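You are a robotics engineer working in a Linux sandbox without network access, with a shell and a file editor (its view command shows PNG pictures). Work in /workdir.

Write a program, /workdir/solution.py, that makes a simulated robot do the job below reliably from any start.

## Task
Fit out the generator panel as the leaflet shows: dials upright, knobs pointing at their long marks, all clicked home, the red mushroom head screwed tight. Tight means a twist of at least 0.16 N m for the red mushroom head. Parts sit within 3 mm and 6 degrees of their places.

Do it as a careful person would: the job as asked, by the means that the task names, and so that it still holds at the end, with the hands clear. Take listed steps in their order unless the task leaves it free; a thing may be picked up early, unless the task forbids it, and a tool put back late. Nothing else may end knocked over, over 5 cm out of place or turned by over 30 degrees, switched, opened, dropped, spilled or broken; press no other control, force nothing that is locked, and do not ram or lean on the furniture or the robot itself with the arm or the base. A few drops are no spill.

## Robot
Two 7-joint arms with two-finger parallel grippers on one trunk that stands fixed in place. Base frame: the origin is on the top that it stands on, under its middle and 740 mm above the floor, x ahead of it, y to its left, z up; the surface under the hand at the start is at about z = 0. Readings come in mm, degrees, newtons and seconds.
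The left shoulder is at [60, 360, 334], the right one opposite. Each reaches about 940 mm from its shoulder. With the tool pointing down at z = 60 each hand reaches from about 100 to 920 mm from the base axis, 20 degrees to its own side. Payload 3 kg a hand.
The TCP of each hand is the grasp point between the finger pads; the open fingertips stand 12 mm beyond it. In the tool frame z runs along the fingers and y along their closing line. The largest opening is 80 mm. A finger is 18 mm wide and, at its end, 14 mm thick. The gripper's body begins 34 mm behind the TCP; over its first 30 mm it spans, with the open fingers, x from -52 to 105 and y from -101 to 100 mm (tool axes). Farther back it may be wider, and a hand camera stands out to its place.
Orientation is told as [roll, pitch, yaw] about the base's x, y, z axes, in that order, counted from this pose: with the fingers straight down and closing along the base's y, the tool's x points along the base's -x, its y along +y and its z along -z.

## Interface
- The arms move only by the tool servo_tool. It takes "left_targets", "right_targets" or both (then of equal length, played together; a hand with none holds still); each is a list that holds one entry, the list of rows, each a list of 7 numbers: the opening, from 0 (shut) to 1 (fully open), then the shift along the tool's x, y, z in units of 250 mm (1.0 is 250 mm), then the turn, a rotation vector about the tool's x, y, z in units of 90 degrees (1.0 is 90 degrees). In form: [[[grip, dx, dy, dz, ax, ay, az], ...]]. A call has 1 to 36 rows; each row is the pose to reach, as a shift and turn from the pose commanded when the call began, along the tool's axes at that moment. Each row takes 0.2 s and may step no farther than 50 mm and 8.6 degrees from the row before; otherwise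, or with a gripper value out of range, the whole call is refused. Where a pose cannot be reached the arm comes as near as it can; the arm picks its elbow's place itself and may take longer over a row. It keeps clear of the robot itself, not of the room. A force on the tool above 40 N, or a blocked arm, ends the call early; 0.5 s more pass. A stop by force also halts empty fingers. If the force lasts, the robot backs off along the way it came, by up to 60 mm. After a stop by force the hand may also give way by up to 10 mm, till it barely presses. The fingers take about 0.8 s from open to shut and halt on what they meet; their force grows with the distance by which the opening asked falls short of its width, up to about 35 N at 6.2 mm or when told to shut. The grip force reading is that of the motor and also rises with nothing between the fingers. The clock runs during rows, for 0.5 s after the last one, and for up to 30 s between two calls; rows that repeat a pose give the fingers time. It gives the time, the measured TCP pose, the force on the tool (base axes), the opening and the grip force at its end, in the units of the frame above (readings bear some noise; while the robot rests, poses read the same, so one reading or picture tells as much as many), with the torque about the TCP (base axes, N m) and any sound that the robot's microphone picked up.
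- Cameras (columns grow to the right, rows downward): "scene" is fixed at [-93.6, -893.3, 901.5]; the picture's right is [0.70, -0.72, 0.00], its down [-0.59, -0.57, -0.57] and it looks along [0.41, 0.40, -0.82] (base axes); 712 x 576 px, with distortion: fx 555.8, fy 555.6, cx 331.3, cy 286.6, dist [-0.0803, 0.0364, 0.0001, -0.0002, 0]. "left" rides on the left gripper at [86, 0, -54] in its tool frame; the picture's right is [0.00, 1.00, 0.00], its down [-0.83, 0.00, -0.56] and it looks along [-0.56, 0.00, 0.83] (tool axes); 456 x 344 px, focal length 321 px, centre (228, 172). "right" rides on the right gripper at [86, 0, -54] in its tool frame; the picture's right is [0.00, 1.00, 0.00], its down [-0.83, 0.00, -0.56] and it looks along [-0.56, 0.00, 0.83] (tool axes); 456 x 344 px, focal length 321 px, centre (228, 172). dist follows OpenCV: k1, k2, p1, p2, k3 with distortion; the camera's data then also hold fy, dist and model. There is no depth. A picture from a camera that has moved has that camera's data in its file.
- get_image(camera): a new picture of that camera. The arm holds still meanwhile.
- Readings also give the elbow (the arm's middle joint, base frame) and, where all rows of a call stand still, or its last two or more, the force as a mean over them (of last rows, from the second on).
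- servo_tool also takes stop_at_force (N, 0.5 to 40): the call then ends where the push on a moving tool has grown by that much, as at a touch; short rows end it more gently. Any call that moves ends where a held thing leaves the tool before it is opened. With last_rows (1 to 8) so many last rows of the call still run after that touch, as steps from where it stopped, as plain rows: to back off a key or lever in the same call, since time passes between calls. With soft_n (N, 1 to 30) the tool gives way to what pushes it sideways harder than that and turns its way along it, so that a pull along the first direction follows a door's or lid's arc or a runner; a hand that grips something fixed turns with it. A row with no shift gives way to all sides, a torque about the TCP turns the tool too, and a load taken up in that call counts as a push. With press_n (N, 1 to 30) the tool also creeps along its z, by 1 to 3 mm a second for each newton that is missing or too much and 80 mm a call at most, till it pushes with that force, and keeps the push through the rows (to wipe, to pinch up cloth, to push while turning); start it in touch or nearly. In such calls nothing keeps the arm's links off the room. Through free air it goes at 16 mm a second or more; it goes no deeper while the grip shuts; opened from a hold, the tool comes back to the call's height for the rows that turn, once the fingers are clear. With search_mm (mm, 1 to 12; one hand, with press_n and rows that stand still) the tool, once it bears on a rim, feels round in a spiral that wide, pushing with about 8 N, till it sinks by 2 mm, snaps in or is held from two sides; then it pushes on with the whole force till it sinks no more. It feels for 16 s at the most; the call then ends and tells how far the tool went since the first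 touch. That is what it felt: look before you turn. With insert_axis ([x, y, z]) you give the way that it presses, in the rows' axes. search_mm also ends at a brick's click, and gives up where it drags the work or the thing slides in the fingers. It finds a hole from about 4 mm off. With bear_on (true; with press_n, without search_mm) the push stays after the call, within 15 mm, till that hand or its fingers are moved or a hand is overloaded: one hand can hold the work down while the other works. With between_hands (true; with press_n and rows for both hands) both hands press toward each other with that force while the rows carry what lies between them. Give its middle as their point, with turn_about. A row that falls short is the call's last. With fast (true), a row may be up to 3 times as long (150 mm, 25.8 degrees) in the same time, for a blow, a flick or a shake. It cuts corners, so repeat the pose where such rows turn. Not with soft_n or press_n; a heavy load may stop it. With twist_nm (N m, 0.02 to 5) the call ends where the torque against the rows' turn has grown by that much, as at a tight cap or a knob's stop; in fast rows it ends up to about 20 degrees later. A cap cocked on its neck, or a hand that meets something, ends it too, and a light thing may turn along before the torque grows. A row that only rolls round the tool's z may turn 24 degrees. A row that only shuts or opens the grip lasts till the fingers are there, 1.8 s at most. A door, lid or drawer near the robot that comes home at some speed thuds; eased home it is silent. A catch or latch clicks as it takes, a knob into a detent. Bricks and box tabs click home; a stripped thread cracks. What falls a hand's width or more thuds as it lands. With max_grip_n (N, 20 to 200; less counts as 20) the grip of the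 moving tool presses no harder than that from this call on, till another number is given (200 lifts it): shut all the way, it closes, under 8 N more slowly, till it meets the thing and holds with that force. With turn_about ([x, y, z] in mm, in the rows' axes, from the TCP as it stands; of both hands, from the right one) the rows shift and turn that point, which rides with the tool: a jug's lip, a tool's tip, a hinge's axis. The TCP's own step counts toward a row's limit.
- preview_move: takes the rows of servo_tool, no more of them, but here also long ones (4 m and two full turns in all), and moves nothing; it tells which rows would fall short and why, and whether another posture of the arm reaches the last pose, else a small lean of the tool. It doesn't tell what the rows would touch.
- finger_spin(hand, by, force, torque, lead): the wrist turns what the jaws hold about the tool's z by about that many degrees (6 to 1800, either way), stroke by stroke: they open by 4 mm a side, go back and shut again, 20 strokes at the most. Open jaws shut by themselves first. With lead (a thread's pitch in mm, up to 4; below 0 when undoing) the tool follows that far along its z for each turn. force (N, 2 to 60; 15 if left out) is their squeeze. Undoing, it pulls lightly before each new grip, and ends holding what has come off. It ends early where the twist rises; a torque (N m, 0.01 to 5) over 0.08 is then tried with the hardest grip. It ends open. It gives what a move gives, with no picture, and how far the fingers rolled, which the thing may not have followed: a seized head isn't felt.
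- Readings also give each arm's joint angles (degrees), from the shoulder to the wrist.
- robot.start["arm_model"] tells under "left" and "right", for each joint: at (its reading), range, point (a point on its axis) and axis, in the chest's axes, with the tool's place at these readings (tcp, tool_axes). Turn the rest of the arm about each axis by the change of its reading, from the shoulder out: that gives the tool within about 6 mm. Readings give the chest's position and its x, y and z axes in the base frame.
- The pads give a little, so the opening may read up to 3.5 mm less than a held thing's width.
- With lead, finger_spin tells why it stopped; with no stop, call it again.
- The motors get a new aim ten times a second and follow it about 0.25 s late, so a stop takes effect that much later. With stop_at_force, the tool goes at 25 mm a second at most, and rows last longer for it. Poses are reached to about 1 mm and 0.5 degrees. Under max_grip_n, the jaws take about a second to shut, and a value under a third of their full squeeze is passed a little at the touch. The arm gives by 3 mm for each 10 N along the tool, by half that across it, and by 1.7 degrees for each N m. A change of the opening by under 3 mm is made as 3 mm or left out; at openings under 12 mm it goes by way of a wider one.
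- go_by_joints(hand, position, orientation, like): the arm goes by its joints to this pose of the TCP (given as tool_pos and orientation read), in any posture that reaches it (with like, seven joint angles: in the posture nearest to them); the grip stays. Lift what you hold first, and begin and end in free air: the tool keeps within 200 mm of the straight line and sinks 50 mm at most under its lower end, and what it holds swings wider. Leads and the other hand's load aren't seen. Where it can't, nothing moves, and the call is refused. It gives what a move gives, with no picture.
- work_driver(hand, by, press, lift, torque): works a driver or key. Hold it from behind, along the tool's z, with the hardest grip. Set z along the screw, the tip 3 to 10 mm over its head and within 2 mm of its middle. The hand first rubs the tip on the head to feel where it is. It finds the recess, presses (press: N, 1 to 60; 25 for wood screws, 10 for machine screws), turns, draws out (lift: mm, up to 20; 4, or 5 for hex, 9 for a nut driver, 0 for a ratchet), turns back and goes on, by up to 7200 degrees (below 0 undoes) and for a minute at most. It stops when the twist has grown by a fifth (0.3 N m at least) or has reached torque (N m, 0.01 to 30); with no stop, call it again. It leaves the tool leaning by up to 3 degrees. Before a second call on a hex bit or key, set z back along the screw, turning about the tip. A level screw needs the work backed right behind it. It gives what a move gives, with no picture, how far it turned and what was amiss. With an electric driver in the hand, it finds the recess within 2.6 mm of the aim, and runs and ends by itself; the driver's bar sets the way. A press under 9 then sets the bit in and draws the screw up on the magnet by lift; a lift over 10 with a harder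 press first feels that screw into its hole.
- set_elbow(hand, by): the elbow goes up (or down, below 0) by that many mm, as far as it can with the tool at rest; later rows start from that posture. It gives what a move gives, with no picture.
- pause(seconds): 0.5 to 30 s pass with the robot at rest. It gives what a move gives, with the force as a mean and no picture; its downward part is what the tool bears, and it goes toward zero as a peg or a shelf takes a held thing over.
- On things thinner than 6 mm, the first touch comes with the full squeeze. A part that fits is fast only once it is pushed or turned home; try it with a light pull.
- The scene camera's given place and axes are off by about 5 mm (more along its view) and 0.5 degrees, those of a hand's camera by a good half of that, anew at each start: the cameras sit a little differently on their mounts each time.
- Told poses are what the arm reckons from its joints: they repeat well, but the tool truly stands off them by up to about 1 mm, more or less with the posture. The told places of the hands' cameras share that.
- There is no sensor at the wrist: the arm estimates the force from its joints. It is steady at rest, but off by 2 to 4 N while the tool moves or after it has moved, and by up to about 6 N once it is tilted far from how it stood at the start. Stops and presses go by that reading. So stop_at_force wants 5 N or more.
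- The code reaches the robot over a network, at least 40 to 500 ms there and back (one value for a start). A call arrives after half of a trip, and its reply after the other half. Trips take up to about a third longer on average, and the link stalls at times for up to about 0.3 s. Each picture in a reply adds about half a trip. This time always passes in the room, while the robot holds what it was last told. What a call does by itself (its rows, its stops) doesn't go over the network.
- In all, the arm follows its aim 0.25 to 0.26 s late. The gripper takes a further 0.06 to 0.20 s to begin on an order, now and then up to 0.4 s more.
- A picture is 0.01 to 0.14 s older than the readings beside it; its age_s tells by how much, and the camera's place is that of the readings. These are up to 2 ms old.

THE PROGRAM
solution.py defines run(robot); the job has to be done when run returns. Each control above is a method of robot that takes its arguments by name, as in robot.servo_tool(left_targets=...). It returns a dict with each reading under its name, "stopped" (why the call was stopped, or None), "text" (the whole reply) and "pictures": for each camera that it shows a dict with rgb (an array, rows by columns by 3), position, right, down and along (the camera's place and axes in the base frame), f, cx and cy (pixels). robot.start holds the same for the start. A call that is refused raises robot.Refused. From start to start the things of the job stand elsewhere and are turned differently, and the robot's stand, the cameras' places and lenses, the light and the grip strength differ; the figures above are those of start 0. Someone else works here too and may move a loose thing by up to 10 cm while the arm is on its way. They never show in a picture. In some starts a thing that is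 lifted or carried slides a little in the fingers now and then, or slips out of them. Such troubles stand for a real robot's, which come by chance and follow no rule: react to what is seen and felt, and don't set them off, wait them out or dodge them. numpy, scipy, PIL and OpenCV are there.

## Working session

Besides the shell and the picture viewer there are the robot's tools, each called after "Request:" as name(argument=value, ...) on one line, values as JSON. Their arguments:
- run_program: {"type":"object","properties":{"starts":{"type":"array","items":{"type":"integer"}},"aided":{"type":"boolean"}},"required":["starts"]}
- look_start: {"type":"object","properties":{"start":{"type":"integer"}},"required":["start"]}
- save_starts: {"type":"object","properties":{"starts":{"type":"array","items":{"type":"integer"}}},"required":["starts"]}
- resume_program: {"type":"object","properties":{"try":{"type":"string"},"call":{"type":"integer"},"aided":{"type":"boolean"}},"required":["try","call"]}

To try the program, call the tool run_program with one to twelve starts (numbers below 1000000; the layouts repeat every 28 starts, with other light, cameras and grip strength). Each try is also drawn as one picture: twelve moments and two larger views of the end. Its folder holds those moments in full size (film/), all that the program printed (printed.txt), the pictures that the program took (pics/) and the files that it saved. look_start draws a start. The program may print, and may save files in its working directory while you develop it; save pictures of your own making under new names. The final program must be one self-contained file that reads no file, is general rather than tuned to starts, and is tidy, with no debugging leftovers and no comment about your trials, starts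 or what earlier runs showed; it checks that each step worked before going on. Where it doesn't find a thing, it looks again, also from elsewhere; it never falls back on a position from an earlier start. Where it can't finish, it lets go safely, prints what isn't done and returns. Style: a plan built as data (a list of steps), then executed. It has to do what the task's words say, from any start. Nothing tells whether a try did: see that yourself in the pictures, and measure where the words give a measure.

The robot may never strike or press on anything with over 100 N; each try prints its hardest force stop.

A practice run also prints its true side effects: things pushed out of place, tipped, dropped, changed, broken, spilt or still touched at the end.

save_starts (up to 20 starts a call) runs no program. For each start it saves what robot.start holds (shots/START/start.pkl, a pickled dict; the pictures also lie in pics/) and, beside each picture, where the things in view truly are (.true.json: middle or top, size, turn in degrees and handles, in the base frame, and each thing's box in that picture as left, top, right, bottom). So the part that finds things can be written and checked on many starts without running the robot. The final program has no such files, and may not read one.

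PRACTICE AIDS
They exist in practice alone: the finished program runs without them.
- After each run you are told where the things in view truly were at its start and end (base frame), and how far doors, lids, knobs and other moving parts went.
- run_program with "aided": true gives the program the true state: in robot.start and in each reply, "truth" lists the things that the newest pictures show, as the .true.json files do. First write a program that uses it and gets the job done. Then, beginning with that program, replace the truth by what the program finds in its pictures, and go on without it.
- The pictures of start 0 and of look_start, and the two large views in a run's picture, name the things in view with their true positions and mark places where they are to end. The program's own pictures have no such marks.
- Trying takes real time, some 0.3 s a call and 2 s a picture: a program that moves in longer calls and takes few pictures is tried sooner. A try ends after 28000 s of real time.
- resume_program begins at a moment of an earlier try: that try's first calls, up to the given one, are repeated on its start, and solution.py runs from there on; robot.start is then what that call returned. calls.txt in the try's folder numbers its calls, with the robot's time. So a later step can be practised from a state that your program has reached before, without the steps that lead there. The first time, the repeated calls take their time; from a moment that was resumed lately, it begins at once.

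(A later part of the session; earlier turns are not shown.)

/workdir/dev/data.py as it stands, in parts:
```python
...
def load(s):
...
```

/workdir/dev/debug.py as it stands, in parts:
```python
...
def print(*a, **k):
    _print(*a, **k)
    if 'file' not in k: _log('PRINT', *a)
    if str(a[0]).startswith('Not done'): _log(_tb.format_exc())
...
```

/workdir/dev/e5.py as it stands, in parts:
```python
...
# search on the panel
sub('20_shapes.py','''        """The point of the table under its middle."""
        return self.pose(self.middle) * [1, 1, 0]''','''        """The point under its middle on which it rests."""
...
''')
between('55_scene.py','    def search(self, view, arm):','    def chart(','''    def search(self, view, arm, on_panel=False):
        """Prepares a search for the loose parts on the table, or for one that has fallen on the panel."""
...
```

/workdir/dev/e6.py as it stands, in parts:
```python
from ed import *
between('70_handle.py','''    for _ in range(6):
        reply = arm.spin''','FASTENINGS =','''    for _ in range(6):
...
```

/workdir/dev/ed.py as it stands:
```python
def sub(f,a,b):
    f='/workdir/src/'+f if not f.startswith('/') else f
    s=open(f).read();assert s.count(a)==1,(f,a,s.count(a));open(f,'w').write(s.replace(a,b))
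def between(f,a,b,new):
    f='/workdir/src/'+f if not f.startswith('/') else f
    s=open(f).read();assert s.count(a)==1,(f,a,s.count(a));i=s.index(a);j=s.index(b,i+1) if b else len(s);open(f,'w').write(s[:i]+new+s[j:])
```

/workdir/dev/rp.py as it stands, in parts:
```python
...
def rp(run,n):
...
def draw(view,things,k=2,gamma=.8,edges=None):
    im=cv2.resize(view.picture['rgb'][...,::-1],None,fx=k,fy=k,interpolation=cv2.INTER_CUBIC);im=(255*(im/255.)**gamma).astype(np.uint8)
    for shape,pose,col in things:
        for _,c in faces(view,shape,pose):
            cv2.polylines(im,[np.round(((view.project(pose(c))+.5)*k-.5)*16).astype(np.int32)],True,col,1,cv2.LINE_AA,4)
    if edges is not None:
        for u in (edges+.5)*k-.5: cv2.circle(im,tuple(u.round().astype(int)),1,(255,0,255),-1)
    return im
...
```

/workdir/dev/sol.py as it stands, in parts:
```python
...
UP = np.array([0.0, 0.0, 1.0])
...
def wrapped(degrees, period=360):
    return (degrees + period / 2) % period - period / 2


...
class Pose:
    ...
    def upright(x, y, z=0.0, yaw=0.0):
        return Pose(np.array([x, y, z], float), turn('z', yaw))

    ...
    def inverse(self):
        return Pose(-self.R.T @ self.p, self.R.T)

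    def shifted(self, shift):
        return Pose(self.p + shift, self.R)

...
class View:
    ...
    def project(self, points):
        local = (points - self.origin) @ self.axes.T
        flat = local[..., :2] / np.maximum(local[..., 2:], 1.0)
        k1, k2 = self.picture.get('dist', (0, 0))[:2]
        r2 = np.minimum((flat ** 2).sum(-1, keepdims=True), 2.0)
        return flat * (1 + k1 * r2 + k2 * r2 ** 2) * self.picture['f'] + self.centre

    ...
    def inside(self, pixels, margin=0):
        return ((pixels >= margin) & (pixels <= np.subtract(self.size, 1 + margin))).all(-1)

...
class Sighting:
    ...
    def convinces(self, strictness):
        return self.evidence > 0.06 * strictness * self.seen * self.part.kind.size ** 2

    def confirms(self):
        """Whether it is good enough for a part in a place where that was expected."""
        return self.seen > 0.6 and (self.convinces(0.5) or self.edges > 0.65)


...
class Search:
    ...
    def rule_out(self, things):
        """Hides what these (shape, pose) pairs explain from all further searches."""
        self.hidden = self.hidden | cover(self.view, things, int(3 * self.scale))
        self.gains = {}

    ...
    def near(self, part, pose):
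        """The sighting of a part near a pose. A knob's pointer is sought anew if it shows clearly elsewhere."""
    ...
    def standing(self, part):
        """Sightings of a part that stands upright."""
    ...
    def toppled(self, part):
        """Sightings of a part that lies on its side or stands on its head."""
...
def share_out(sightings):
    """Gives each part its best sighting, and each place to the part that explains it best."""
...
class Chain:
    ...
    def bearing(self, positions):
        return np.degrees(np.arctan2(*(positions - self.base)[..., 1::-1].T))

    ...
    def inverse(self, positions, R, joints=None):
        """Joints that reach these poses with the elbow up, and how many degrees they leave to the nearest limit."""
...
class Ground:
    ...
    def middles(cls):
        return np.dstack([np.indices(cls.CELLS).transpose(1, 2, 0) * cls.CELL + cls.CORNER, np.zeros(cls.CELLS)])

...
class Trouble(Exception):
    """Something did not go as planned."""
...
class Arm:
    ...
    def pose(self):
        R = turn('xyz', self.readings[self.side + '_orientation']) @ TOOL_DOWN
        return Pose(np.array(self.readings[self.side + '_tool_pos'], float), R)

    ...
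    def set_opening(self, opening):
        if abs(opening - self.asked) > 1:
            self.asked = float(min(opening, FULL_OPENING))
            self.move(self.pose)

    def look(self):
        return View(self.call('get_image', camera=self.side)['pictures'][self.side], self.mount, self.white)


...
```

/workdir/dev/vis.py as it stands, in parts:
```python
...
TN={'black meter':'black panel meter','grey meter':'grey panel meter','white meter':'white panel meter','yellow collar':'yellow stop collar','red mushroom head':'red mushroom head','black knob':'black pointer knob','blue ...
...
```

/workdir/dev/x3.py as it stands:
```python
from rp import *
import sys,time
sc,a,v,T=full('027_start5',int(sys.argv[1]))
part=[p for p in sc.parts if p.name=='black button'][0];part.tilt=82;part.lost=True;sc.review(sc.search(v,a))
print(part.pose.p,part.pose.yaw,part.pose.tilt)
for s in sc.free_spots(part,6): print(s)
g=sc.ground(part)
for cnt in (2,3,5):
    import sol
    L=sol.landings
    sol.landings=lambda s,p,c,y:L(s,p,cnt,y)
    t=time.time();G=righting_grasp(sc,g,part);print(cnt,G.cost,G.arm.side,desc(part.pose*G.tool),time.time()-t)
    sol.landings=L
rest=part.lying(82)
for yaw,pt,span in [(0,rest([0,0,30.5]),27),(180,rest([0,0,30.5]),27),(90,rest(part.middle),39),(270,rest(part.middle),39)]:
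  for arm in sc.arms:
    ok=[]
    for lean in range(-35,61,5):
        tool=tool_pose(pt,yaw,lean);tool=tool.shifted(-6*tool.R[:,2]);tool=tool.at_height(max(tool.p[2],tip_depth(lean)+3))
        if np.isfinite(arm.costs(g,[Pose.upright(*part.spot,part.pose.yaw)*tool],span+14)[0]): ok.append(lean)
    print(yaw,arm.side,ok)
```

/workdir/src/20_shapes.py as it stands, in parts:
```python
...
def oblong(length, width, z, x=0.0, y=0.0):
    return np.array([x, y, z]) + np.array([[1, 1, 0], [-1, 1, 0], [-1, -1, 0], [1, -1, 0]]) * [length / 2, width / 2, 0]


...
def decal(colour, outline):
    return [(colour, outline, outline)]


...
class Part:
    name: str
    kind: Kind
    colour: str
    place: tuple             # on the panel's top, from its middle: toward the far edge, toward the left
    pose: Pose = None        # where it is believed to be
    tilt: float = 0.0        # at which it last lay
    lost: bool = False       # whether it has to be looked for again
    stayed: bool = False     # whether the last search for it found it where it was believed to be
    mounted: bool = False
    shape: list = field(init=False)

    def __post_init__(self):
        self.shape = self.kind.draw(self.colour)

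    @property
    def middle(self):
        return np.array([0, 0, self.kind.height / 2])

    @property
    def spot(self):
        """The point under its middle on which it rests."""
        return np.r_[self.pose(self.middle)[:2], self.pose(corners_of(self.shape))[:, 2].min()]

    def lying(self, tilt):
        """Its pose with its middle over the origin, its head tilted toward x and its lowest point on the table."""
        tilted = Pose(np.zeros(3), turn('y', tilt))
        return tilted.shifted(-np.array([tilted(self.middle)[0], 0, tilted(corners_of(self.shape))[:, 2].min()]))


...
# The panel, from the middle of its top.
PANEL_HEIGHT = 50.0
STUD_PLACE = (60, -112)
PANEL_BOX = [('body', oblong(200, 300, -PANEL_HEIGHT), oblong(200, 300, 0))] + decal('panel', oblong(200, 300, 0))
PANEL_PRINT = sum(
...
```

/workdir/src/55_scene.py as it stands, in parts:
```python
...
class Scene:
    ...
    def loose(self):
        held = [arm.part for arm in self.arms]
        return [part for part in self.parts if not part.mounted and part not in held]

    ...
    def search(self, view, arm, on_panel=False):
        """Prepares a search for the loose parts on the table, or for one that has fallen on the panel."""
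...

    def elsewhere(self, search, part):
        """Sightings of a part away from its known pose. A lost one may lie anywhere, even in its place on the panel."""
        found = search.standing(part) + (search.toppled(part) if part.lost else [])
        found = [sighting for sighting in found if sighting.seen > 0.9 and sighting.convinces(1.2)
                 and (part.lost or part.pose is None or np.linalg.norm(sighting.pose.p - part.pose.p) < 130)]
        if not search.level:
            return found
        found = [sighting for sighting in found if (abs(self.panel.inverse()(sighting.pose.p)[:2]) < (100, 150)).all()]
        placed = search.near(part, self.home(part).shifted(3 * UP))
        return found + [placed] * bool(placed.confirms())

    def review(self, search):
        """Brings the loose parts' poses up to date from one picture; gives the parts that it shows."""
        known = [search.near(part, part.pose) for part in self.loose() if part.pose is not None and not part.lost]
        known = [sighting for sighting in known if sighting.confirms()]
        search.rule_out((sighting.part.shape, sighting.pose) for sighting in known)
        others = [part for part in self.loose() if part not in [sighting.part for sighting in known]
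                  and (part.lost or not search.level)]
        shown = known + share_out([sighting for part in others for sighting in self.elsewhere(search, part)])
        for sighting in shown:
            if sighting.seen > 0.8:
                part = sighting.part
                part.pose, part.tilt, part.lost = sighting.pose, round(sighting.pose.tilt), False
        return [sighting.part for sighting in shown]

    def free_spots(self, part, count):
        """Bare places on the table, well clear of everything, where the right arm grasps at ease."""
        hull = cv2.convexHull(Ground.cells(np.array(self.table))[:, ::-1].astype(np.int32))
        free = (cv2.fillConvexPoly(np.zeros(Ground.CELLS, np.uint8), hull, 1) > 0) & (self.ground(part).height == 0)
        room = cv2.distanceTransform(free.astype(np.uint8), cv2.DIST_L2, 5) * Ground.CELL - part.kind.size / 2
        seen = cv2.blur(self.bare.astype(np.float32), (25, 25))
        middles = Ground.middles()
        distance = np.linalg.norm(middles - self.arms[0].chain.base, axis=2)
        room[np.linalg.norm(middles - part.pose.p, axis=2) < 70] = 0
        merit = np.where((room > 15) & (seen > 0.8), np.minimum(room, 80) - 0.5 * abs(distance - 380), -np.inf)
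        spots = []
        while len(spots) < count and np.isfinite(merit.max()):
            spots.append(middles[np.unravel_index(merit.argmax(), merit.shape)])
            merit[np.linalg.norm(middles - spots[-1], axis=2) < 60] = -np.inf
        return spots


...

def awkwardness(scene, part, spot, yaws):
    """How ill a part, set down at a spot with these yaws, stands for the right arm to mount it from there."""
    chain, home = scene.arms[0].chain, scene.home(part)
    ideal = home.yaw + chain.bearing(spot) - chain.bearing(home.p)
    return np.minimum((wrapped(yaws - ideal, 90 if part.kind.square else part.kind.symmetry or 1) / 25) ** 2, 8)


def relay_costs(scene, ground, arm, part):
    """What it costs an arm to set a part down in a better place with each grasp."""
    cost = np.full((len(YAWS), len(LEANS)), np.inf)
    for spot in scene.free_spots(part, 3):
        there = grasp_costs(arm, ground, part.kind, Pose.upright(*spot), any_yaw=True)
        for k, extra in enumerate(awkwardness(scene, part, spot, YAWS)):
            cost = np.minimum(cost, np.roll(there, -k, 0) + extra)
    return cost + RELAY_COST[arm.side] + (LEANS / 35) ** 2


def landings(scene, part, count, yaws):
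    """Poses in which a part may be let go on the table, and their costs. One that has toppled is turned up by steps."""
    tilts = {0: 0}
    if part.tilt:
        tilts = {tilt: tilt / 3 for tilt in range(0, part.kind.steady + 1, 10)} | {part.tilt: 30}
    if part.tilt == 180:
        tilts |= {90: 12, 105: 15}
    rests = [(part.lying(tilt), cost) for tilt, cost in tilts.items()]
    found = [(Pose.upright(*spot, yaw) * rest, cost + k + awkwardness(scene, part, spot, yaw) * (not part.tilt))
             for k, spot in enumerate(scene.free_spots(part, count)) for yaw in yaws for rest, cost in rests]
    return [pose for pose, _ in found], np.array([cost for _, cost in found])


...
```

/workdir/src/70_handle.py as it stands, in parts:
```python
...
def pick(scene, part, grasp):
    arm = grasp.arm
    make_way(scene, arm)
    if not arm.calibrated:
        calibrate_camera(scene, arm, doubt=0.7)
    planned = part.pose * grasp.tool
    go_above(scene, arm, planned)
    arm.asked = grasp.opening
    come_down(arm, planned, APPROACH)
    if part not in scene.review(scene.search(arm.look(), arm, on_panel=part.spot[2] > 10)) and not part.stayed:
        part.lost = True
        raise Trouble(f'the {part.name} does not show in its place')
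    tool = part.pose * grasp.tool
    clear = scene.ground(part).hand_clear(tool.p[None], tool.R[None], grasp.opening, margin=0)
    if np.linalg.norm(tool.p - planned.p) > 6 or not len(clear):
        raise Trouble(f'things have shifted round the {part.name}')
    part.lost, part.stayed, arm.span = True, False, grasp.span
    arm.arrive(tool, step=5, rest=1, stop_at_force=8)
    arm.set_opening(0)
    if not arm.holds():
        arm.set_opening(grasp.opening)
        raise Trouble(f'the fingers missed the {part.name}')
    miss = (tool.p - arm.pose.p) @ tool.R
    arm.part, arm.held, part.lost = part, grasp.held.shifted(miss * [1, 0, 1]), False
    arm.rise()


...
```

```bash
cd /workdir/dev; cat > e7.py <<'E'
from ed import *
sub('55_scene.py','''        room[np.linalg.norm(middles - part.pose.p, axis=2) < 70] = 0
''','''        if not part.tilt:
            room[np.linalg.norm(middles[..., :2] - part.spot[:2], axis=2) < 70] = 0
''')
between('55_scene.py','def awkwardness(','def relay_costs','''def awkwardness(scene, part, spot, yaws, tilt=0):
    """How ill a part, set down at a spot with these yaws, suits the right arm's next grasp.

    One that is left lying can best be stood up if it points along the arm.
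    """
    chain, home = scene.arms[0].chain, scene.home(part)
    if tilt > part.kind.steady:
        return (wrapped(yaws - chain.bearing(spot), 180) / 15) ** 2
    ideal = home.yaw + chain.bearing(spot) - chain.bearing(home.p)
    misfit = wrapped(yaws - ideal, 90 if part.kind.square else part.kind.symmetry or 1)
    return np.minimum((misfit / 25) ** 2, 8) * (not part.tilt)


''')
between('55_scene.py','''    rests = [(part.lying(tilt), cost)''','''    return [pose for pose, _ in found]''','''    rests = {tilt: part.lying(tilt) for tilt in tilts}
    found = [(Pose.upright(*spot, yaw) * rests[tilt], cost + k + awkwardness(scene, part, spot, yaw, tilt))
             for k, spot in enumerate(scene.free_spots(part, count)) for yaw in yaws for tilt, cost in tilts.items()]
''')
between('55_scene.py','    def elsewhere(self, search, part):','        for sighting in shown:','''    def elsewhere(self, search, part):
        """Sightings of a part away from its known pose. A lost one may lie anywhere, even in its place on the panel."""
        found = search.standing(part) + (search.toppled(part) if part.lost else [])
        found = [sighting for sighting in found if sighting.seen > 0.9 and sighting.convinces(1.2)]
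        if search.level:
            found = [each for each in found if (abs(self.panel.inverse()(each.pose.p)[:2]) < PANEL_SIZE / 2).all()]
            placed = [search.near(part, self.home(part).shifted(height * UP)) for height in (3, 15)]
            found += [sighting for sighting in placed if sighting.confirms()]
        return [sighting for sighting in found if part.may_be_at(sighting.pose.p)]

    def review(self, search):
        """Brings the loose parts' poses up to date from one picture; gives the parts that it shows."""
        expected = [search.near(part, part.pose) for part in self.loose() if part.pose is not None and not part.lost]
        known = [sighting for sighting in expected if sighting.confirms()]
        search.rule_out([(sighting.part.shape, sighting.pose) for sighting in known]
                        + self.placed(sighting.part for sighting in expected if sighting.seen <= 0.6))
        others = [part for part in self.loose() if part not in [sighting.part for sighting in known]
                  and (part.lost or not search.level)]
        shown = known + share_out([sighting for part in others for sighting in self.elsewhere(search, part)])
''')
sub('20_shapes.py','''    mounted: bool = False
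''','''    mounted: bool = False
    mirages: list = field(default_factory=list)     # where it seemed to be, but was not
''')
sub('20_shapes.py','''    def lying(self, tilt):''','''    def may_be_at(self, position):
        """Unless it is lost, it can only have been moved a little way."""
        return (position[0] > 0 and all(np.linalg.norm(position - mirage) > 8 for mirage in self.mirages)
                and (self.lost or self.pose is None or np.linalg.norm(position - self.pose.p) < 130))

    def lying(self, tilt):''')
sub('20_shapes.py','''PANEL_BOX = [('body', oblong(200, 300, -PANEL_HEIGHT), oblong(200, 300, 0))] + decal('panel', oblong(200, 300, 0))''',
'''PANEL_BOX = [('body', oblong(*PANEL_SIZE, -PANEL_HEIGHT), oblong(*PANEL_SIZE, 0))] + decal('panel', oblong(*PANEL_SIZE, 0))''')
sub('20_shapes.py','''PANEL_HEIGHT = 50.0
''','''PANEL_SIZE = np.array([200.0, 300.0])
PANEL_HEIGHT = 50.0
''')
sub('70_handle.py','''    if part not in scene.review(scene.search(arm.look(), arm, on_panel=part.spot[2] > 10)) and not part.stayed:
''','''    shown = part in scene.review(scene.search(arm.look(), arm, on_panel=part.spot[2] > 10))
    if not shown and not part.stayed:
''')
sub('70_handle.py','''        arm.set_opening(grasp.opening)
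        raise Trouble(f'the fingers missed''','''        arm.set_opening(grasp.opening)
        if not shown:
            part.mirages.append(part.pose.p)
        raise Trouble(f'the fingers missed''')
E
python e7.py; cd ..; ./build.sh d dev/drop.py; cd dev; python x3.py 34 | head -12
cat > x4.py <<'E'
# replay all locate pictures: what is found for the lost part
from rp import *
import sys
for r in sorted(glob.glob('/workdir/runs/'+sys.argv[1]+'*')):
    for f in sorted(glob.glob(r+'/p*.pkl'))[12:]:
        sc,a,v,T=rp(None,f)
        lost=[p for p in sc.parts if p.lost]
        if a.part or not lost or a.pose.p[2]<140: continue
        for p in sc.parts:
            if p.pose is not None and not p.lost: p.tilt=round(p.pose.tilt)
        part=lost[0]
        lv=0 if part in sc.review(sc.search(v,a)) else 1 if part in sc.review(sc.search(v,a,True)) else None
        t=T.get(TN[part.name])
        if lv is None:
            if t: print(r[-7:],f[-7:-4],part.name,'MISSED',t['centre'],t['tilt'],v.project(np.array(t['centre'])).round())
        else:
            e=np.linalg.norm(part.pose(part.middle)-t['centre']) if t else 999
            if e>4: print(r[-7:],f[-7:-4],part.name,'WRONG',lv,part.pose.p.round(),round(part.pose.tilt),t and (t['centre'],t['tilt']))
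E
time python x4.py 027
```

```text
[155.59  12.01  10.3 ] 149.91918917632097 82.0
[138.  24.   0.]
[220. -40.   0.]
[ 348. -122.    0.]
[ 406. -140.    0.]
[134.  84.   0.]
[ 404. -544.    0.]
2 41.03317025550679 right y60 l0 r0 z19 3.8585994243621826
3 41.03317025550679 right y60 l0 r0 z19 4.051040172576904
5 41.03317025550679 right y60 l0 r0 z19 5.338341951370239
0 right [-25, 0]
0 left [-25, -20, -15, -10, -5, 0]
start14 014 grey meter MISSED [394.0, -316.0, 63.0] 19 [226. 177.]
start14 015 grey meter MISSED [394.0, -316.0, 63.0] 19 [106. 122.]
start14 016 grey meter MISSED [394.0, -316.0, 63.0] 19 [356. 151.]
start14 017 grey meter MISSED [394.0, -316.0, 63.0] 19 [200. 304.]
start14 018 grey meter WRONG 1 [ 402. -315.   50.] 0 ([394.0, -316.0, 63.0], 19)
start14 020 grey meter MISSED [394.0, -316.0, 63.0] 19 [228. 160.]
start14 021 grey meter WRONG 1 [ 396. -318.   35.] 0 ([394.0, -316.0, 63.0], 19)
start14 022 grey meter MISSED [394.0, -316.0, 63.0] 19 [352. 137.]
start14 023 grey meter MISSED [394.0, -316.0, 63.0] 19 [205. 287.]
start14 024 grey meter WRONG 1 [ 402. -316.   50.] 0 ([394.0, -316.0, 63.0], 19)
start14 026 grey meter MISSED [394.0, -316.0, 63.0] 19 [228. 160.]
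start14 027 grey meter WRONG 1 [ 396. -319.   35.] 0 ([394.0, -316.0, 63.0], 19)
start14 028 grey meter MISSED [394.0, -316.0, 63.0] 19 [350. 137.]
start14 029 grey meter MISSED [394.0, -316.0, 63.0] 19 [204. 288.]
start14 030 grey meter WRONG 1 [ 402. -316.   50.] 0 ([394.0, -316.0, 63.0], 19)
start14 032 grey meter MISSED [394.0, -316.0, 63.0] 19 [228. 160.]
start14 033 grey meter WRONG 1 [ 396. -318.   35.] 0 ([394.0, -316.0, 63.0], 19)
start14 034 grey meter MISSED [394.0, -316.0, 63.0] 19 [353. 136.]
start14 035 grey meter MISSED [394.0, -316.0, 63.0] 19 [204. 288.]
start14 036 grey meter WRONG 1 [ 402. -316.   50.] 0 ([394.0, -316.0, 63.0], 19)
start14 038 grey meter MISSED [394.0, -316.0, 63.0] 19 [228. 161.]
start14 039 grey meter WRONG 1 [ 396. -319.   35.] 0 ([394.0, -316.0, 63.0], 19)
start14 040 grey meter MISSED [394.0, -316.0, 63.0] 19 [352. 135.]
start14 041 grey meter MISSED [394.0, -316.0, 63.0] 19 [203. 288.]
start14 042 grey meter WRONG 1 [ 394. -315.   23.] 0 ([394.0, -316.0, 63.0], 19)
start14 044 grey meter MISSED [394.0, -316.0, 63.0] 19 [226. 168.]
start14 045 grey meter WRONG 1 [ 397. -318.   35.] 0 ([394.0, -316.0, 63.0], 19)
start14 046 grey meter MISSED [394.0, -316.0, 63.0] 19 [353. 145.]
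start14 047 grey meter MISSED [394.0, -316.0, 63.0] 19 [199. 296.]
start14 048 grey meter WRONG 1 [ 402. -315.   50.] 0 ([394.0, -316.0, 63.0], 19)
start14 050 grey meter MISSED [394.0, -316.0, 63.0] 19 [228. 161.]
start14 051 grey meter WRONG 1 [ 396. -318.   35.] 0 ([394.0, -316.0, 63.0], 19)
start14 052 grey meter MISSED [394.0, -316.0, 63.0] 19 [352. 137.]
start14 053 grey meter MISSED [394.0, -316.0, 63.0] 19 [203. 288.]
start14 054 grey meter WRONG 1 [ 402. -315.   50.] 0 ([394.0, -316.0, 63.0], 19)
start14 056 grey meter WRONG 1 [ 395. -317.   23.] 0 ([394.0, -316.0, 63.0], 19)
start14 058 grey meter MISSED [394.0, -316.0, 63.0] 19 [228. 169.]
start14 059 grey meter WRONG 1 [ 397. -318.   35.] 0 ([394.0, -316.0, 63.0], 19)
start14 060 grey meter MISSED [394.0, -316.0, 63.0] 19 [355. 143.]
start14 061 grey meter MISSED [394.0, -316.0, 63.0] 19 [204. 296.]
start14 062 grey meter WRONG 1 [ 392. -314.   23.] 0 ([394.0, -316.0, 63.0], 19)
start14 064 grey meter MISSED [394.0, -316.0, 63.0] 19 [225. 172.]
start14 065 grey meter MISSED [394.0, -316.0, 63.0] 19 [109. 116.]
start14 066 grey meter MISSED [394.0, -316.0, 63.0] 19 [352. 148.]
start14 067 grey meter MISSED [394.0, -316.0, 63.0] 19 [197. 298.]
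start14 068 grey meter WRONG 1 [ 402. -315.   50.] 0 ([394.0, -316.0, 63.0], 19)
start14 070 grey meter MISSED [394.0, -316.0, 63.0] 19 [228. 161.]
start14 071 grey meter MISSED [394.0, -316.0, 63.0] 19 [112. 109.]
start14 072 grey meter MISSED [394.0, -316.0, 63.0] 19 [352. 137.]
start14 073 grey meter MISSED [394.0, -316.0, 63.0] 19 [203. 288.]
start14 074 grey meter WRONG 1 [ 394. -314.   23.] 0 ([394.0, -316.0, 63.0], 19)
start14 076 grey meter MISSED [394.0, -316.0, 63.0] 19 [225. 169.]
start14 077 grey meter WRONG 1 [ 397. -319.   35.] 0 ([394.0, -316.0, 63.0], 19)
start14 078 grey meter MISSED [394.0, -316.0, 63.0] 19 [352. 146.]
start14 079 grey meter MISSED [394.0, -316.0, 63.0] 19 [199. 295.]
start14 080 grey meter WRONG 1 [ 402. -316.   50.] 0 ([394.0, -316.0, 63.0], 19)
start14 082 grey meter MISSED [394.0, -316.0, 63.0] 19 [229. 160.]
start14 083 grey meter WRONG 1 [ 396. -318.   35.] 0 ([394.0, -316.0, 63.0], 19)
start14 084 grey meter MISSED [394.0, -316.0, 63.0] 19 [352. 136.]
start14 085 grey meter MISSED [394.0, -316.0, 63.0] 19 [204. 287.]
start14 086 grey meter WRONG 1 [ 402. -315.   50.] 0 ([394.0, -316.0, 63.0], 19)
start14 088 grey meter MISSED [394.0, -316.0, 63.0] 19 [228. 161.]
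start14 089 grey meter WRONG 1 [ 397. -319.   35.] 0 ([394.0, -316.0, 63.0], 19)
start14 090 grey meter MISSED [394.0, -316.0, 63.0] 19 [352. 136.]
start14 091 grey meter MISSED [394.0, -316.0, 63.0] 19 [202. 288.]
start14 092 grey meter WRONG 1 [ 402. -315.   50.] 0 ([394.0, -316.0, 63.0], 19)
start14 100 green lamp MISSED [152.0, -308.0, 21.0] 156 [270. -37.]
start14 101 green lamp MISSED [152.0, -308.0, 21.0] 156 [234. -58.]
start14 102 green lamp MISSED [152.0, -307.0, 21.0] 157 [303. -66.]
start14 103 green lamp MISSED [151.0, -307.0, 21.0] 157 [264.  75.]
start14 104 green lamp MISSED [151.0, -307.0, 21.0] 157 [ 274. -129.]
start14 105 green lamp WRONG 1 [ 358. -329.  118.] 0 ([151.0, -307.0, 21.0], 157)
start14 106 green lamp MISSED [151.0, -307.0, 21.0] 157 [ 219. -128.]
start14 107 green lamp MISSED [151.0, -307.0, 21.0] 157 [269. -33.]
start14 108 green lamp MISSED [151.0, -307.0, 21.0] 157 [ 304. -148.]
start14 109 green lamp MISSED [151.0, -307.0, 21.0] 158 [315. -52.]
start14 110 green lamp MISSED [152.0, -307.0, 21.0] 158 [ 315. -163.]
start14 111 green lamp MISSED [152.0, -307.0, 21.0] 158 [310. -14.]
start14 112 green lamp MISSED [152.0, -306.0, 20.0] 158 [206.  19.]
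start14 113 green lamp MISSED [152.0, -306.0, 20.0] 158 [ 186. -154.]
start14 114 green lamp MISSED [152.0, -306.0, 20.0] 159 [ 236. -119.]
start14 115 green lamp MISSED [152.0, -306.0, 20.0] 159 [ 166. -118.]
start14 117 black button WRONG 1 [ 262. -350.   41.] 0 ([266.0, -350.0, 61.0], 10)
start14 121 black button MISSED [266.0, -350.0, 61.0] 10 [ 25. -98.]
start14 122 black button MISSED [266.0, -350.0, 61.0] 10 [  12. -239.]
start14 128 black button WRONG 1 [ 262. -350.   41.] 0 ([266.0, -350.0, 61.0], 10)
start14 140 black knob WRONG 0 [ 159. -312.   15.] 96 ([326.0, -465.0, 58.0], 143)
start14 141 black knob MISSED [326.0, -465.0, 58.0] 143 [-8. 94.]
start14 142 black knob MISSED [326.0, -465.0, 58.0] 143 [248. 187.]
start14 143 black knob WRONG 0 [ 151. -306.   19.] 180 ([326.0, -465.0, 58.0], 143)
_start3 014 grey meter WRONG 1 [ 395. -309.   50.] 0 ([392.0, -312.0, 67.0], 16)
_start3 016 grey meter WRONG 1 [ 395. -310.   35.] 0 ([392.0, -312.0, 67.0], 16)
_start3 018 grey meter MISSED [392.0, -312.0, 67.0] 16 [226. 169.]
_start3 019 grey meter WRONG 1 [ 395. -307.   50.] 0 ([392.0, -312.0, 67.0], 16)
_start3 021 grey meter WRONG 1 [ 395. -310.   35.] 0 ([392.0, -312.0, 67.0], 16)
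_start3 023 grey meter WRONG 1 [ 394. -310.   23.] 0 ([392.0, -312.0, 67.0], 16)
_start3 056 black knob MISSED [305.0, -364.0, 60.0] 0 [228. 170.]
_start5 063 black knob MISSED [306.0, -363.0, 60.0] 0 [224. 170.]
_start5 067 black knob MISSED [306.0, -363.0, 60.0] 0 [-114.   -2.]
_start5 068 black knob MISSED [306.0, -363.0, 60.0] 0 [ -64. -241.]
_start5 069 black knob MISSED [306.0, -363.0, 60.0] 0 [-36.  88.]
_start5 072 black knob MISSED [306.0, -363.0, 60.0] 0 [ -40. -108.]
_start5 073 black knob MISSED [306.0, -363.0, 60.0] 0 [ -56. -259.]
_start5 074 black knob MISSED [306.0, -363.0, 60.0] 0 [-2. 57.]
_start5 075 black knob MISSED [306.0, -363.0, 60.0] 0 [-99. -45.]
_start5 076 black knob MISSED [306.0, -363.0, 60.0] 0 [  -6. -115.]
_start5 077 black knob MISSED [306.0, -363.0, 60.0] 0 [ 10. -17.]
_start5 078 black knob MISSED [306.0, -363.0, 60.0] 0 [ 84. -84.]
_start5 079 black knob MISSED [306.0, -363.0, 60.0] 0 [215.  82.]
_start5 080 black knob MISSED [306.0, -363.0, 60.0] 0 [346. -42.]
_start5 081 black knob MISSED [306.0, -363.0, 60.0] 0 [429.  38.]
_start5 082 black knob WRONG 0 [ 477. -702.   15.] 96 ([306.0, -363.0, 60.0], 0)
_start5 084 black knob MISSED [306.0, -363.0, 60.0] 0 [ 415. -244.]
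_start5 085 black knob MISSED [306.0, -363.0, 60.0] 0 [ 368. -135.]
_start5 086 black knob MISSED [306.0, -363.0, 60.0] 0 [ 444. -366.]
_start5 087 black knob MISSED [306.0, -363.0, 60.0] 0 [ 446. -177.]
_start5 088 black knob MISSED [306.0, -363.0, 60.0] 0 [ 259. -340.]
_start5 089 black knob MISSED [306.0, -363.0, 60.0] 0 [ 14. -16.]
_start5 090 black knob MISSED [306.0, -363.0, 60.0] 0 [ 85. -84.]
_start5 091 black knob MISSED [306.0, -363.0, 60.0] 0 [215.  83.]
_start5 092 black knob MISSED [306.0, -363.0, 60.0] 0 [346. -42.]
_start5 093 black knob WRONG 0 [ 375. -691.   15.] 96 ([306.0, -363.0, 60.0], 0)
_start5 095 black knob MISSED [306.0, -363.0, 60.0] 0 [ 438. -185.]
_start5 096 black knob MISSED [306.0, -363.0, 60.0] 0 [396. -59.]
_start5 097 black knob MISSED [306.0, -363.0, 60.0] 0 [ 465. -319.]
_start5 098 black knob MISSED [306.0, -363.0, 60.0] 0 [ 475. -151.]
_start5 099 black knob MISSED [306.0, -363.0, 60.0] 0 [ 412. -241.]
_start5 100 black knob MISSED [306.0, -363.0, 60.0] 0 [ 12. -16.]
_start5 101 black knob MISSED [306.0, -363.0, 60.0] 0 [ 86. -85.]
_start5 102 black knob MISSED [306.0, -363.0, 60.0] 0 [215.  81.]
_start5 103 black knob MISSED [306.0, -363.0, 60.0] 0 [347. -42.]
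_start5 104 black knob WRONG 0 [ 376. -692.   15.] 96 ([306.0, -363.0, 60.0], 0)
_start5 106 black knob MISSED [306.0, -363.0, 60.0] 0 [ 439. -186.]
_start5 107 black knob MISSED [306.0, -363.0, 60.0] 0 [395. -61.]
_start5 108 black knob MISSED [306.0, -363.0, 60.0] 0 [ 466. -326.]
_start5 109 black knob WRONG 0 [ 400. -705.   15.] 96 ([306.0, -363.0, 60.0], 0)
_start5 111 black knob MISSED [306.0, -363.0, 60.0] 0 [ 428. -204.]
_start5 112 black knob MISSED [306.0, -363.0, 60.0] 0 [388. -86.]
_start5 113 black knob MISSED [306.0, -363.0, 60.0] 0 [ 460. -338.]
_start5 114 black knob MISSED [306.0, -363.0, 60.0] 0 [ 466. -158.]
_start5 115 black knob MISSED [306.0, -363.0, 60.0] 0 [ 404. -268.]
_start5 116 black knob MISSED [306.0, -363.0, 60.0] 0 [ 13. -17.]
_start5 117 black knob MISSED [306.0, -363.0, 60.0] 0 [ 84. -85.]
_start5 118 black knob MISSED [306.0, -363.0, 60.0] 0 [214.  82.]
_start5 119 black knob MISSED [306.0, -363.0, 60.0] 0 [346. -41.]
_start5 120 black knob WRONG 0 [ 376. -692.   15.] 96 ([306.0, -363.0, 60.0], 0)
_start5 122 black knob MISSED [306.0, -363.0, 60.0] 0 [ 438. -186.]
_start5 123 black knob MISSED [306.0, -363.0, 60.0] 0 [395. -63.]
_start5 124 black knob MISSED [306.0, -363.0, 60.0] 0 [ 468. -325.]
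_start5 125 black knob MISSED [306.0, -363.0, 60.0] 0 [ 475. -153.]
_start5 126 black knob MISSED [306.0, -363.0, 60.0] 0 [ 412. -241.]
_start5 127 black knob MISSED [306.0, -363.0, 60.0] 0 [ 12. -16.]
_start5 128 black knob MISSED [306.0, -363.0, 60.0] 0 [ 86. -85.]
_start5 129 black knob MISSED [306.0, -363.0, 60.0] 0 [215.  82.]
_start5 130 black knob MISSED [306.0, -363.0, 60.0] 0 [346. -43.]
_start5 131 black knob WRONG 0 [ 377. -692.   15.] 96 ([306.0, -363.0, 60.0], 0)
_start5 133 black knob MISSED [306.0, -363.0, 60.0] 0 [ 442. -186.]
_start5 134 black knob MISSED [306.0, -363.0, 60.0] 0 [396. -60.]
_start5 135 black knob MISSED [306.0, -363.0, 60.0] 0 [ 466. -319.]
_start5 136 black knob MISSED [306.0, -363.0, 60.0] 0 [ 472. -152.]
_start5 137 black knob MISSED [306.0, -363.0, 60.0] 0 [ 409. -241.]
_start5 138 black knob MISSED [306.0, -363.0, 60.0] 0 [ 14. -17.]
_start5 139 black knob MISSED [306.0, -363.0, 60.0] 0 [ 85. -84.]
_start5 140 black knob MISSED [306.0, -363.0, 60.0] 0 [215.  83.]
_start5 141 black knob MISSED [306.0, -363.0, 60.0] 0 [347. -42.]
_start5 142 black knob WRONG 0 [ 376. -691.   15.] 96 ([306.0, -363.0, 60.0], 0)
_start5 144 black knob MISSED [306.0, -363.0, 60.0] 0 [ 441. -186.]
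_start5 145 black knob MISSED [306.0, -363.0, 60.0] 0 [397. -59.]
_start5 146 black knob MISSED [306.0, -363.0, 60.0] 0 [ 466. -321.]
_start5 147 black knob WRONG 0 [ 399. -705.   15.] 96 ([306.0, -363.0, 60.0], 0)
_start8 034 white lamp MISSED [327.0, -349.0, 69.0] 0 [-38.  75.]
_start8 035 white lamp MISSED [327.0, -349.0, 69.0] 0 [-67. -94.]
_start8 036 white lamp MISSED [327.0, -349.0, 69.0] 0 [ 54. 262.]
_start8 037 white lamp MISSED [327.0, -349.0, 69.0] 0 [-159.  244.]
_start8 038 white lamp MISSED [327.0, -349.0, 69.0] 0 [21. 65.]
_start9 014 grey meter MISSED [391.0, -316.0, 58.0] 38 [225. 171.]
_start9 015 grey meter MISSED [391.0, -316.0, 58.0] 38 [107. 115.]
_start9 016 grey meter MISSED [391.0, -316.0, 58.0] 38 [354. 146.]
_start9 017 grey meter MISSED [391.0, -316.0, 58.0] 38 [199. 299.]
_start9 018 grey meter MISSED [391.0, -316.0, 58.0] 38 [236.  66.]
_start9 019 grey meter MISSED [391.0, -316.0, 58.0] 38 [-37.  59.]
_start9 020 grey meter MISSED [391.0, -316.0, 58.0] 38 [79.  8.]
_start9 021 grey meter MISSED [391.0, -316.0, 58.0] 38 [258. 163.]
_start9 022 grey meter MISSED [391.0, -316.0, 58.0] 38 [426.   3.]
_start9 023 grey meter MISSED [391.0, -316.0, 58.0] 38 [519.  39.]
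_start9 024 grey meter MISSED [391.0, -316.0, 58.0] 38 [493. -55.]
_start9 025 grey meter MISSED [391.0, -316.0, 58.0] 38 [448. 147.]
_start9 026 grey meter MISSED [391.0, -316.0, 58.0] 38 [ 41. 151.]
_start9 027 grey meter MISSED [391.0, -316.0, 58.0] 38 [-10. -84.]
_start9 028 grey meter MISSED [391.0, -316.0, 58.0] 38 [142.  44.]
_start9 029 grey meter MISSED [391.0, -316.0, 58.0] 38 [ -59. -102.]
_start9 052 black knob MISSED [144.0, -478.0, 10.0] 0 [108.   9.]
_start9 053 black knob MISSED [144.0, -478.0, 10.0] 0 [ 84. -67.]
_start9 056 black knob MISSED [144.0, -478.0, 10.0] 0 [ 55. -94.]
_start9 057 black knob MISSED [144.0, -478.0, 10.0] 0 [   5. -256.]
_start9 058 black knob MISSED [144.0, -478.0, 10.0] 0 [ 99. -59.]
_start9 059 black knob MISSED [144.0, -478.0, 10.0] 0 [-146.  132.]
real	4m38.571s
user	4m33.561s
sys	0m1.233s
```

```bash
cd /workdir/dev; cat > x5.py <<'E'
from rp import *
ims=[]
for run,n in (('027_start5',63),('027_start5',93),('027_start5',82),('027_start14',14),('027_start14',19),('027_start9',14)):
    sc,a,v,T=rp(run,n)
    part=([p for p in sc.parts if p.lost] or [sc.parts[1]])[0];part.lost=True
    out=[]
    for lv in (False,True):
        se=sc.search(v,a,lv)
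        F=se.standing(part)+se.toppled(part);F.sort(key=evidence_of,reverse=True)
        print(run,n,lv,[(s.pose.p.round().tolist(),round(s.pose.tilt),round(s.evidence/(.06*part.kind.size**2),2),round(s.seen,2),round(s.edges,2)) for s in F[:2]])
        out+=[(part.shape,s.pose,(0,255,0) if lv else (0,0,255)) for s in F[:1]]
    ims.append(draw(v,out,k=1.2))
cv2.imwrite('/workdir/view/a.png',np.vstack([np.hstack(ims[:3]),np.hstack(ims[3:])]))
E
python x5.py
```

```text
027_start5 63 False [([211.0, -471.0, 15.0], 96, np.float64(1.16), np.float64(0.82), np.float64(0.56)), ([212.0, -482.0, 19.0], 180, np.float64(1.05), np.float64(0.8), np.float64(0.5))]
027_start5 63 True [([305.0, -362.0, 50.0], 0, np.float64(0.98), np.float64(1.0), np.float64(0.96)), ([305.0, -362.0, 69.0], 180, np.float64(0.67), np.float64(1.0), np.float64(0.95))]
027_start5 93 False [([375.0, -691.0, 15.0], 96, np.float64(1.37), np.float64(1.0), np.float64(0.67)), ([459.0, -545.0, 15.0], 96, np.float64(1.16), np.float64(1.0), np.float64(0.62))]
027_start5 93 True [([349.0, -678.0, 65.0], 96, np.float64(1.02), np.float64(1.0), np.float64(0.64)), ([300.0, -373.0, 65.0], 96, np.float64(0.91), np.float64(1.0), np.float64(0.79))]
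027_start5 82 False [([477.0, -702.0, 15.0], 96, np.float64(1.29), np.float64(1.0), np.float64(0.64)), ([466.0, -702.0, 19.0], 180, np.float64(0.65), np.float64(1.0), np.float64(0.32))]
027_start5 82 True [([457.0, -700.0, 65.0], 96, np.float64(0.96), np.float64(1.0), np.float64(0.54)), ([448.0, -701.0, 69.0], 180, np.float64(0.56), np.float64(1.0), np.float64(0.33))]
027_start14 14 False [([221.0, -566.0, 22.0], 86, np.float64(0.16), np.float64(0.3), np.float64(0.41))]
027_start14 14 True [([398.0, -316.0, 50.0], 0, np.float64(0.72), np.float64(1.0), np.float64(0.46))]
027_start14 19 False [([420.0, -432.0, 22.0], 86, np.float64(0.19), np.float64(0.6), np.float64(0.32)), ([439.0, -454.0, 41.0], 180, np.float64(0.11), np.float64(0.57), np.float64(0.31))]
027_start14 19 True [([397.0, -316.0, 50.0], 0, np.float64(0.13), np.float64(1.0), np.float64(0.16))]
027_start9 14 False [([340.0, -547.0, 22.0], 86, np.float64(0.45), np.float64(0.27), np.float64(0.44)), ([359.0, -551.0, 41.0], 180, np.float64(0.33), np.float64(0.31), np.float64(0.33))]
027_start9 14 True []
```

View /workdir/view/a.png

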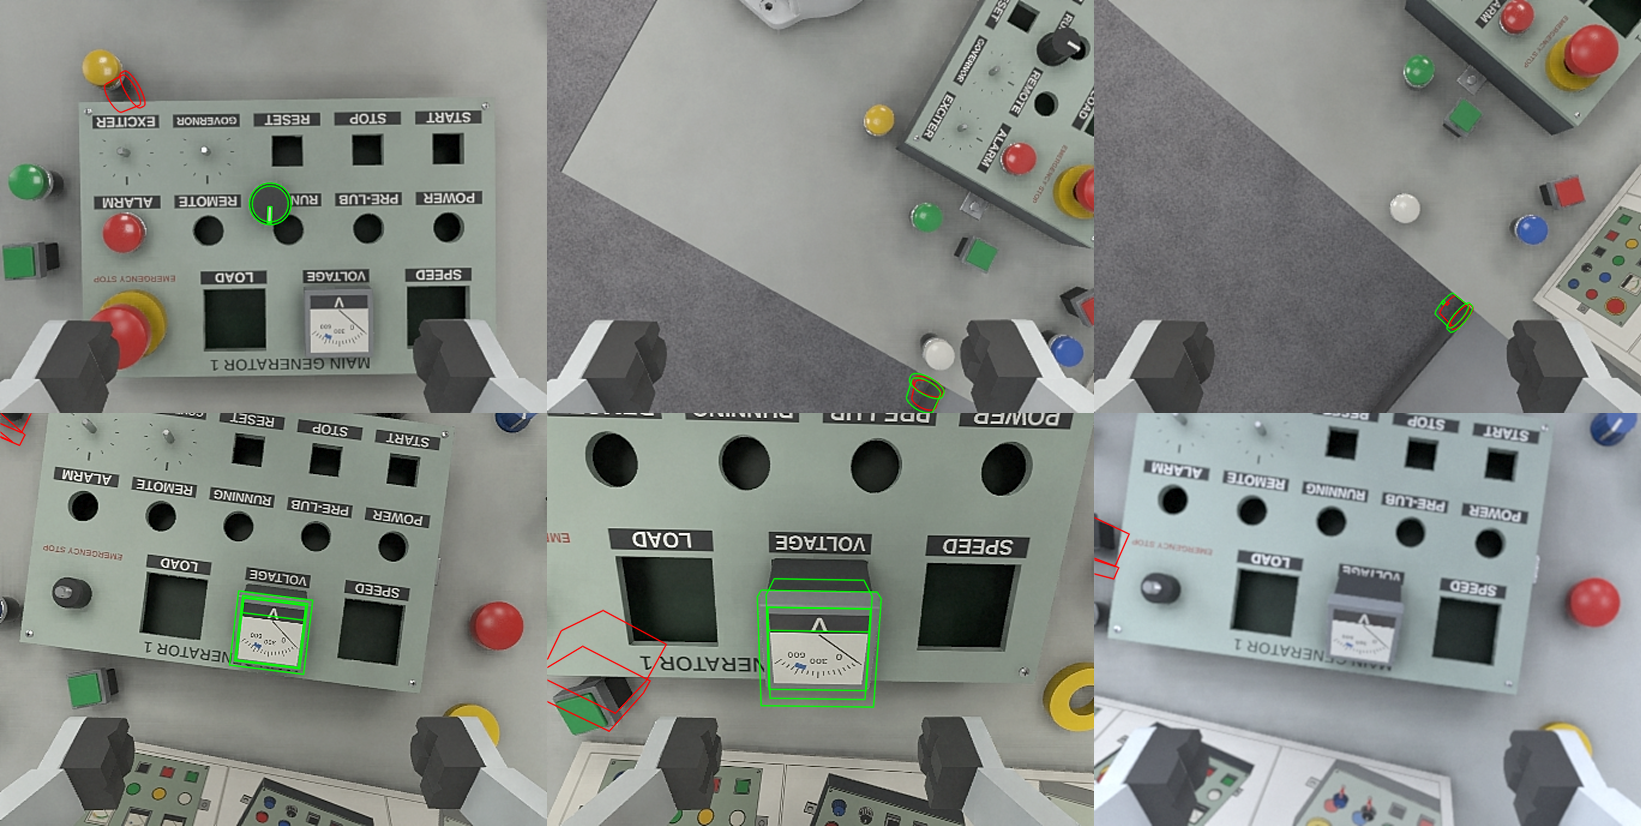

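```bash
cd /workdir/dev; cat > x6.py <<'E'
from rp import *
import sys
seen={}
for r in sorted(glob.glob('/workdir/runs/02[567]*')):
    for f in sorted(glob.glob(r+'/p*.pkl'))[12:]:
        d=pickle.load(open(f,'rb'))
        lost=[k for k,x in d['parts'].items() if x[2]]
        if d['part'] or not lost or d['pose'][0][2]<140: continue
        t=d['truth'].get(TN[lost[0]])
        if not t: continue
        key=(r,lost[0],tuple(np.round(np.array(t['centre'])/15)))
        sc,a,v,T=rp(None,f);part=[p for p in sc.parts if p.lost][0]
        if key in seen or not v.inside(v.project(np.array(t['centre'])),40): continue
        seen[key]=1
        se=sc.search(v,a,t['centre'][2]>35)
        F=se.standing(part)+se.toppled(part)
        if se.level: F+=[se.near(part,sc.home(part).shifted(3*UP))]
        F=[s for s in F if np.linalg.norm(s.pose(part.middle)-t['centre'])<6];F.sort(key=evidence_of,reverse=True)
        print(r[-11:],f[-7:-4],part.name,t['centre'][2],t['tilt'],[(round(s.pose.tilt),'%.1f'%(s.evidence/(.06*part.kind.size**2)),'%.2f'%s.edges) for s in F[:1]])
E
time python x6.py | sed 's/_start/_/' | cut -c1-90 | paste - - | column -t -s$'\t'
```

```text
bash: column: command not found

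real	0m38.487s
user	0m37.378s
sys	0m0.367s
```

```bash
cd /workdir/dev; python x6.py | sed "s/_start/_/; s/[][(),']//g; s/^.*runs.//" | cut -c1-60 | paste - - 
```

```text
025_10 015 white meter 21.0 0 0 3.2 0.95	025_10 016 yellow lamp 13.0 81 81 3.7 0.97
025_10 021 yellow lamp 13.0 81 81 3.6 0.96	025_10 023 yellow lamp 19.0 0 0 2.7 1.00
025_10 025 yellow lamp 19.0 0 0 2.6 0.98	025_12 018 blue knob 10.0 0 0 2.7 1.00
025_14 014 black meter 23.0 86 86 2.9 0.98	025_15 014 blue lamp 13.0 81 81 3.2 0.95
025_15 043 red mushroom head 13.0 0 0 3.1 0.95	/025_3 014 green button 13.0 82 82 3.0 0.96
/025_3 016 green button 19.0 0 0 2.3 0.72	/025_3 020 blue knob 10.0 180 180 3.5 1.00
/025_3 022 blue knob 10.0 180 180 3.4 1.00	/025_3 024 blue knob 13.0 96 96 1.6 0.88
/025_3 032 blue knob 10.0 0 0 2.7 1.00	/025_5 014 green button 13.0 82 82 2.6 0.91
/025_5 016 green button 19.0 0 0 2.2 0.68	/025_5 018 green button 19.0 0 0 2.5 0.74
/025_5 022 blue knob 13.0 96 96 1.9 0.90	/025_5 025 blue knob 13.0 96 96 1.6 0.82
/025_5 027 blue knob 10.0 0 0 2.6 0.97	/025_5 035 blue knob 29.0 96 
/025_8 014 yellow lamp 13.0 81 81 3.3 0.95	/025_8 019 yellow lamp 13.0 81 81 2.9 0.92
026_28 016 grey meter 21.0 0 0 2.0 0.89	026_28 020 white meter 21.0 0 0 2.5 0.98
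026_40 023 blue knob 10.0 0 0 2.6 0.98	026_45 015 black meter 21.0 0 0 3.3 0.88
026_49 017 grey meter 23.0 86 86 2.6 0.93	026_49 019 grey meter 23.0 86 86 1.7 0.78
026_49 025 grey meter 21.0 0 0 3.1 0.95	026_49 031 black knob 10.0 0 0 2.6 1.00
026_50 015 black meter 21.0 0 0 3.2 0.89	026_51 023 white meter 21.0 0 0 2.6 0.96
027_10 014 grey meter 71.0 0 0 1.3 0.80	027_10 020 red mushroom head 82.0 0 0 2.8 0.89
027_10 024 white lamp 69.0 0 0 2.5 0.95	027_10 028 black button 69.0 0 0 1.3 0.66
027_10 037 black knob 61.0 0 0 2.3 1.00	027_14 014 grey meter 63.0 19 
027_14 096 red mushroom head 82.0 0 0 2.8 0.91	027_14 103 green lamp 21.0 157 180 0.7 0.31
027_14 117 black button 61.0 10 	027_14 131 black button 46.0 0 0 0.4 0.70
027_14 140 black knob 58.0 143 180 0.8 0.65	/027_3 014 grey meter 67.0 16 0 1.3 0.55
/027_3 035 red mushroom head 82.0 0 0 2.9 0.95	/027_3 039 red lamp 63.0 81 81 2.5 0.83
/027_3 045 red lamp 19.0 0 0 2.7 1.00	/027_3 049 green button 69.0 0 0 1.8 0.67
/027_3 054 black knob 10.0 0 0 2.7 0.98	/027_3 056 black knob 60.0 0 0 0.9 0.88
/027_5 014 grey meter 71.0 0 0 2.1 0.91	/027_5 018 yellow collar 55.0 0 0 1.9 1.00
/027_5 022 red mushroom head 63.0 0 0 3.1 0.96	/027_5 026 red lamp 46.0 0 0 2.8 0.98
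/027_5 030 black button 63.0 82 82 2.1 0.62	/027_5 032 black button 13.0 82 82 2.1 0.81
/027_5 034 black button 13.0 82 82 2.5 0.82	/027_5 063 black knob 60.0 0 0 1.0 0.96
/027_8 014 grey meter 71.0 0 0 1.7 0.81	/027_8 021 red mushroom head 63.0 0 0 2.8 0.88
/027_8 025 white lamp 69.0 0 0 2.2 0.95	/027_8 027 black meter 21.0 0 0 3.2 0.96
/027_8 043 black button 46.0 0 0 0.5 0.78	/027_8 048 black knob 60.0 0 0 2.6 0.96
/027_9 014 grey meter 58.0 38 	/027_9 033 red mushroom head 82.0 0 0 2.7 0.88
/027_9 037 green lamp 46.0 0 0 2.4 0.88	/027_9 041 black button 63.0 82 82 1.3 0.65
/027_9 043 black button 19.0 0 0 2.0 0.60	
```

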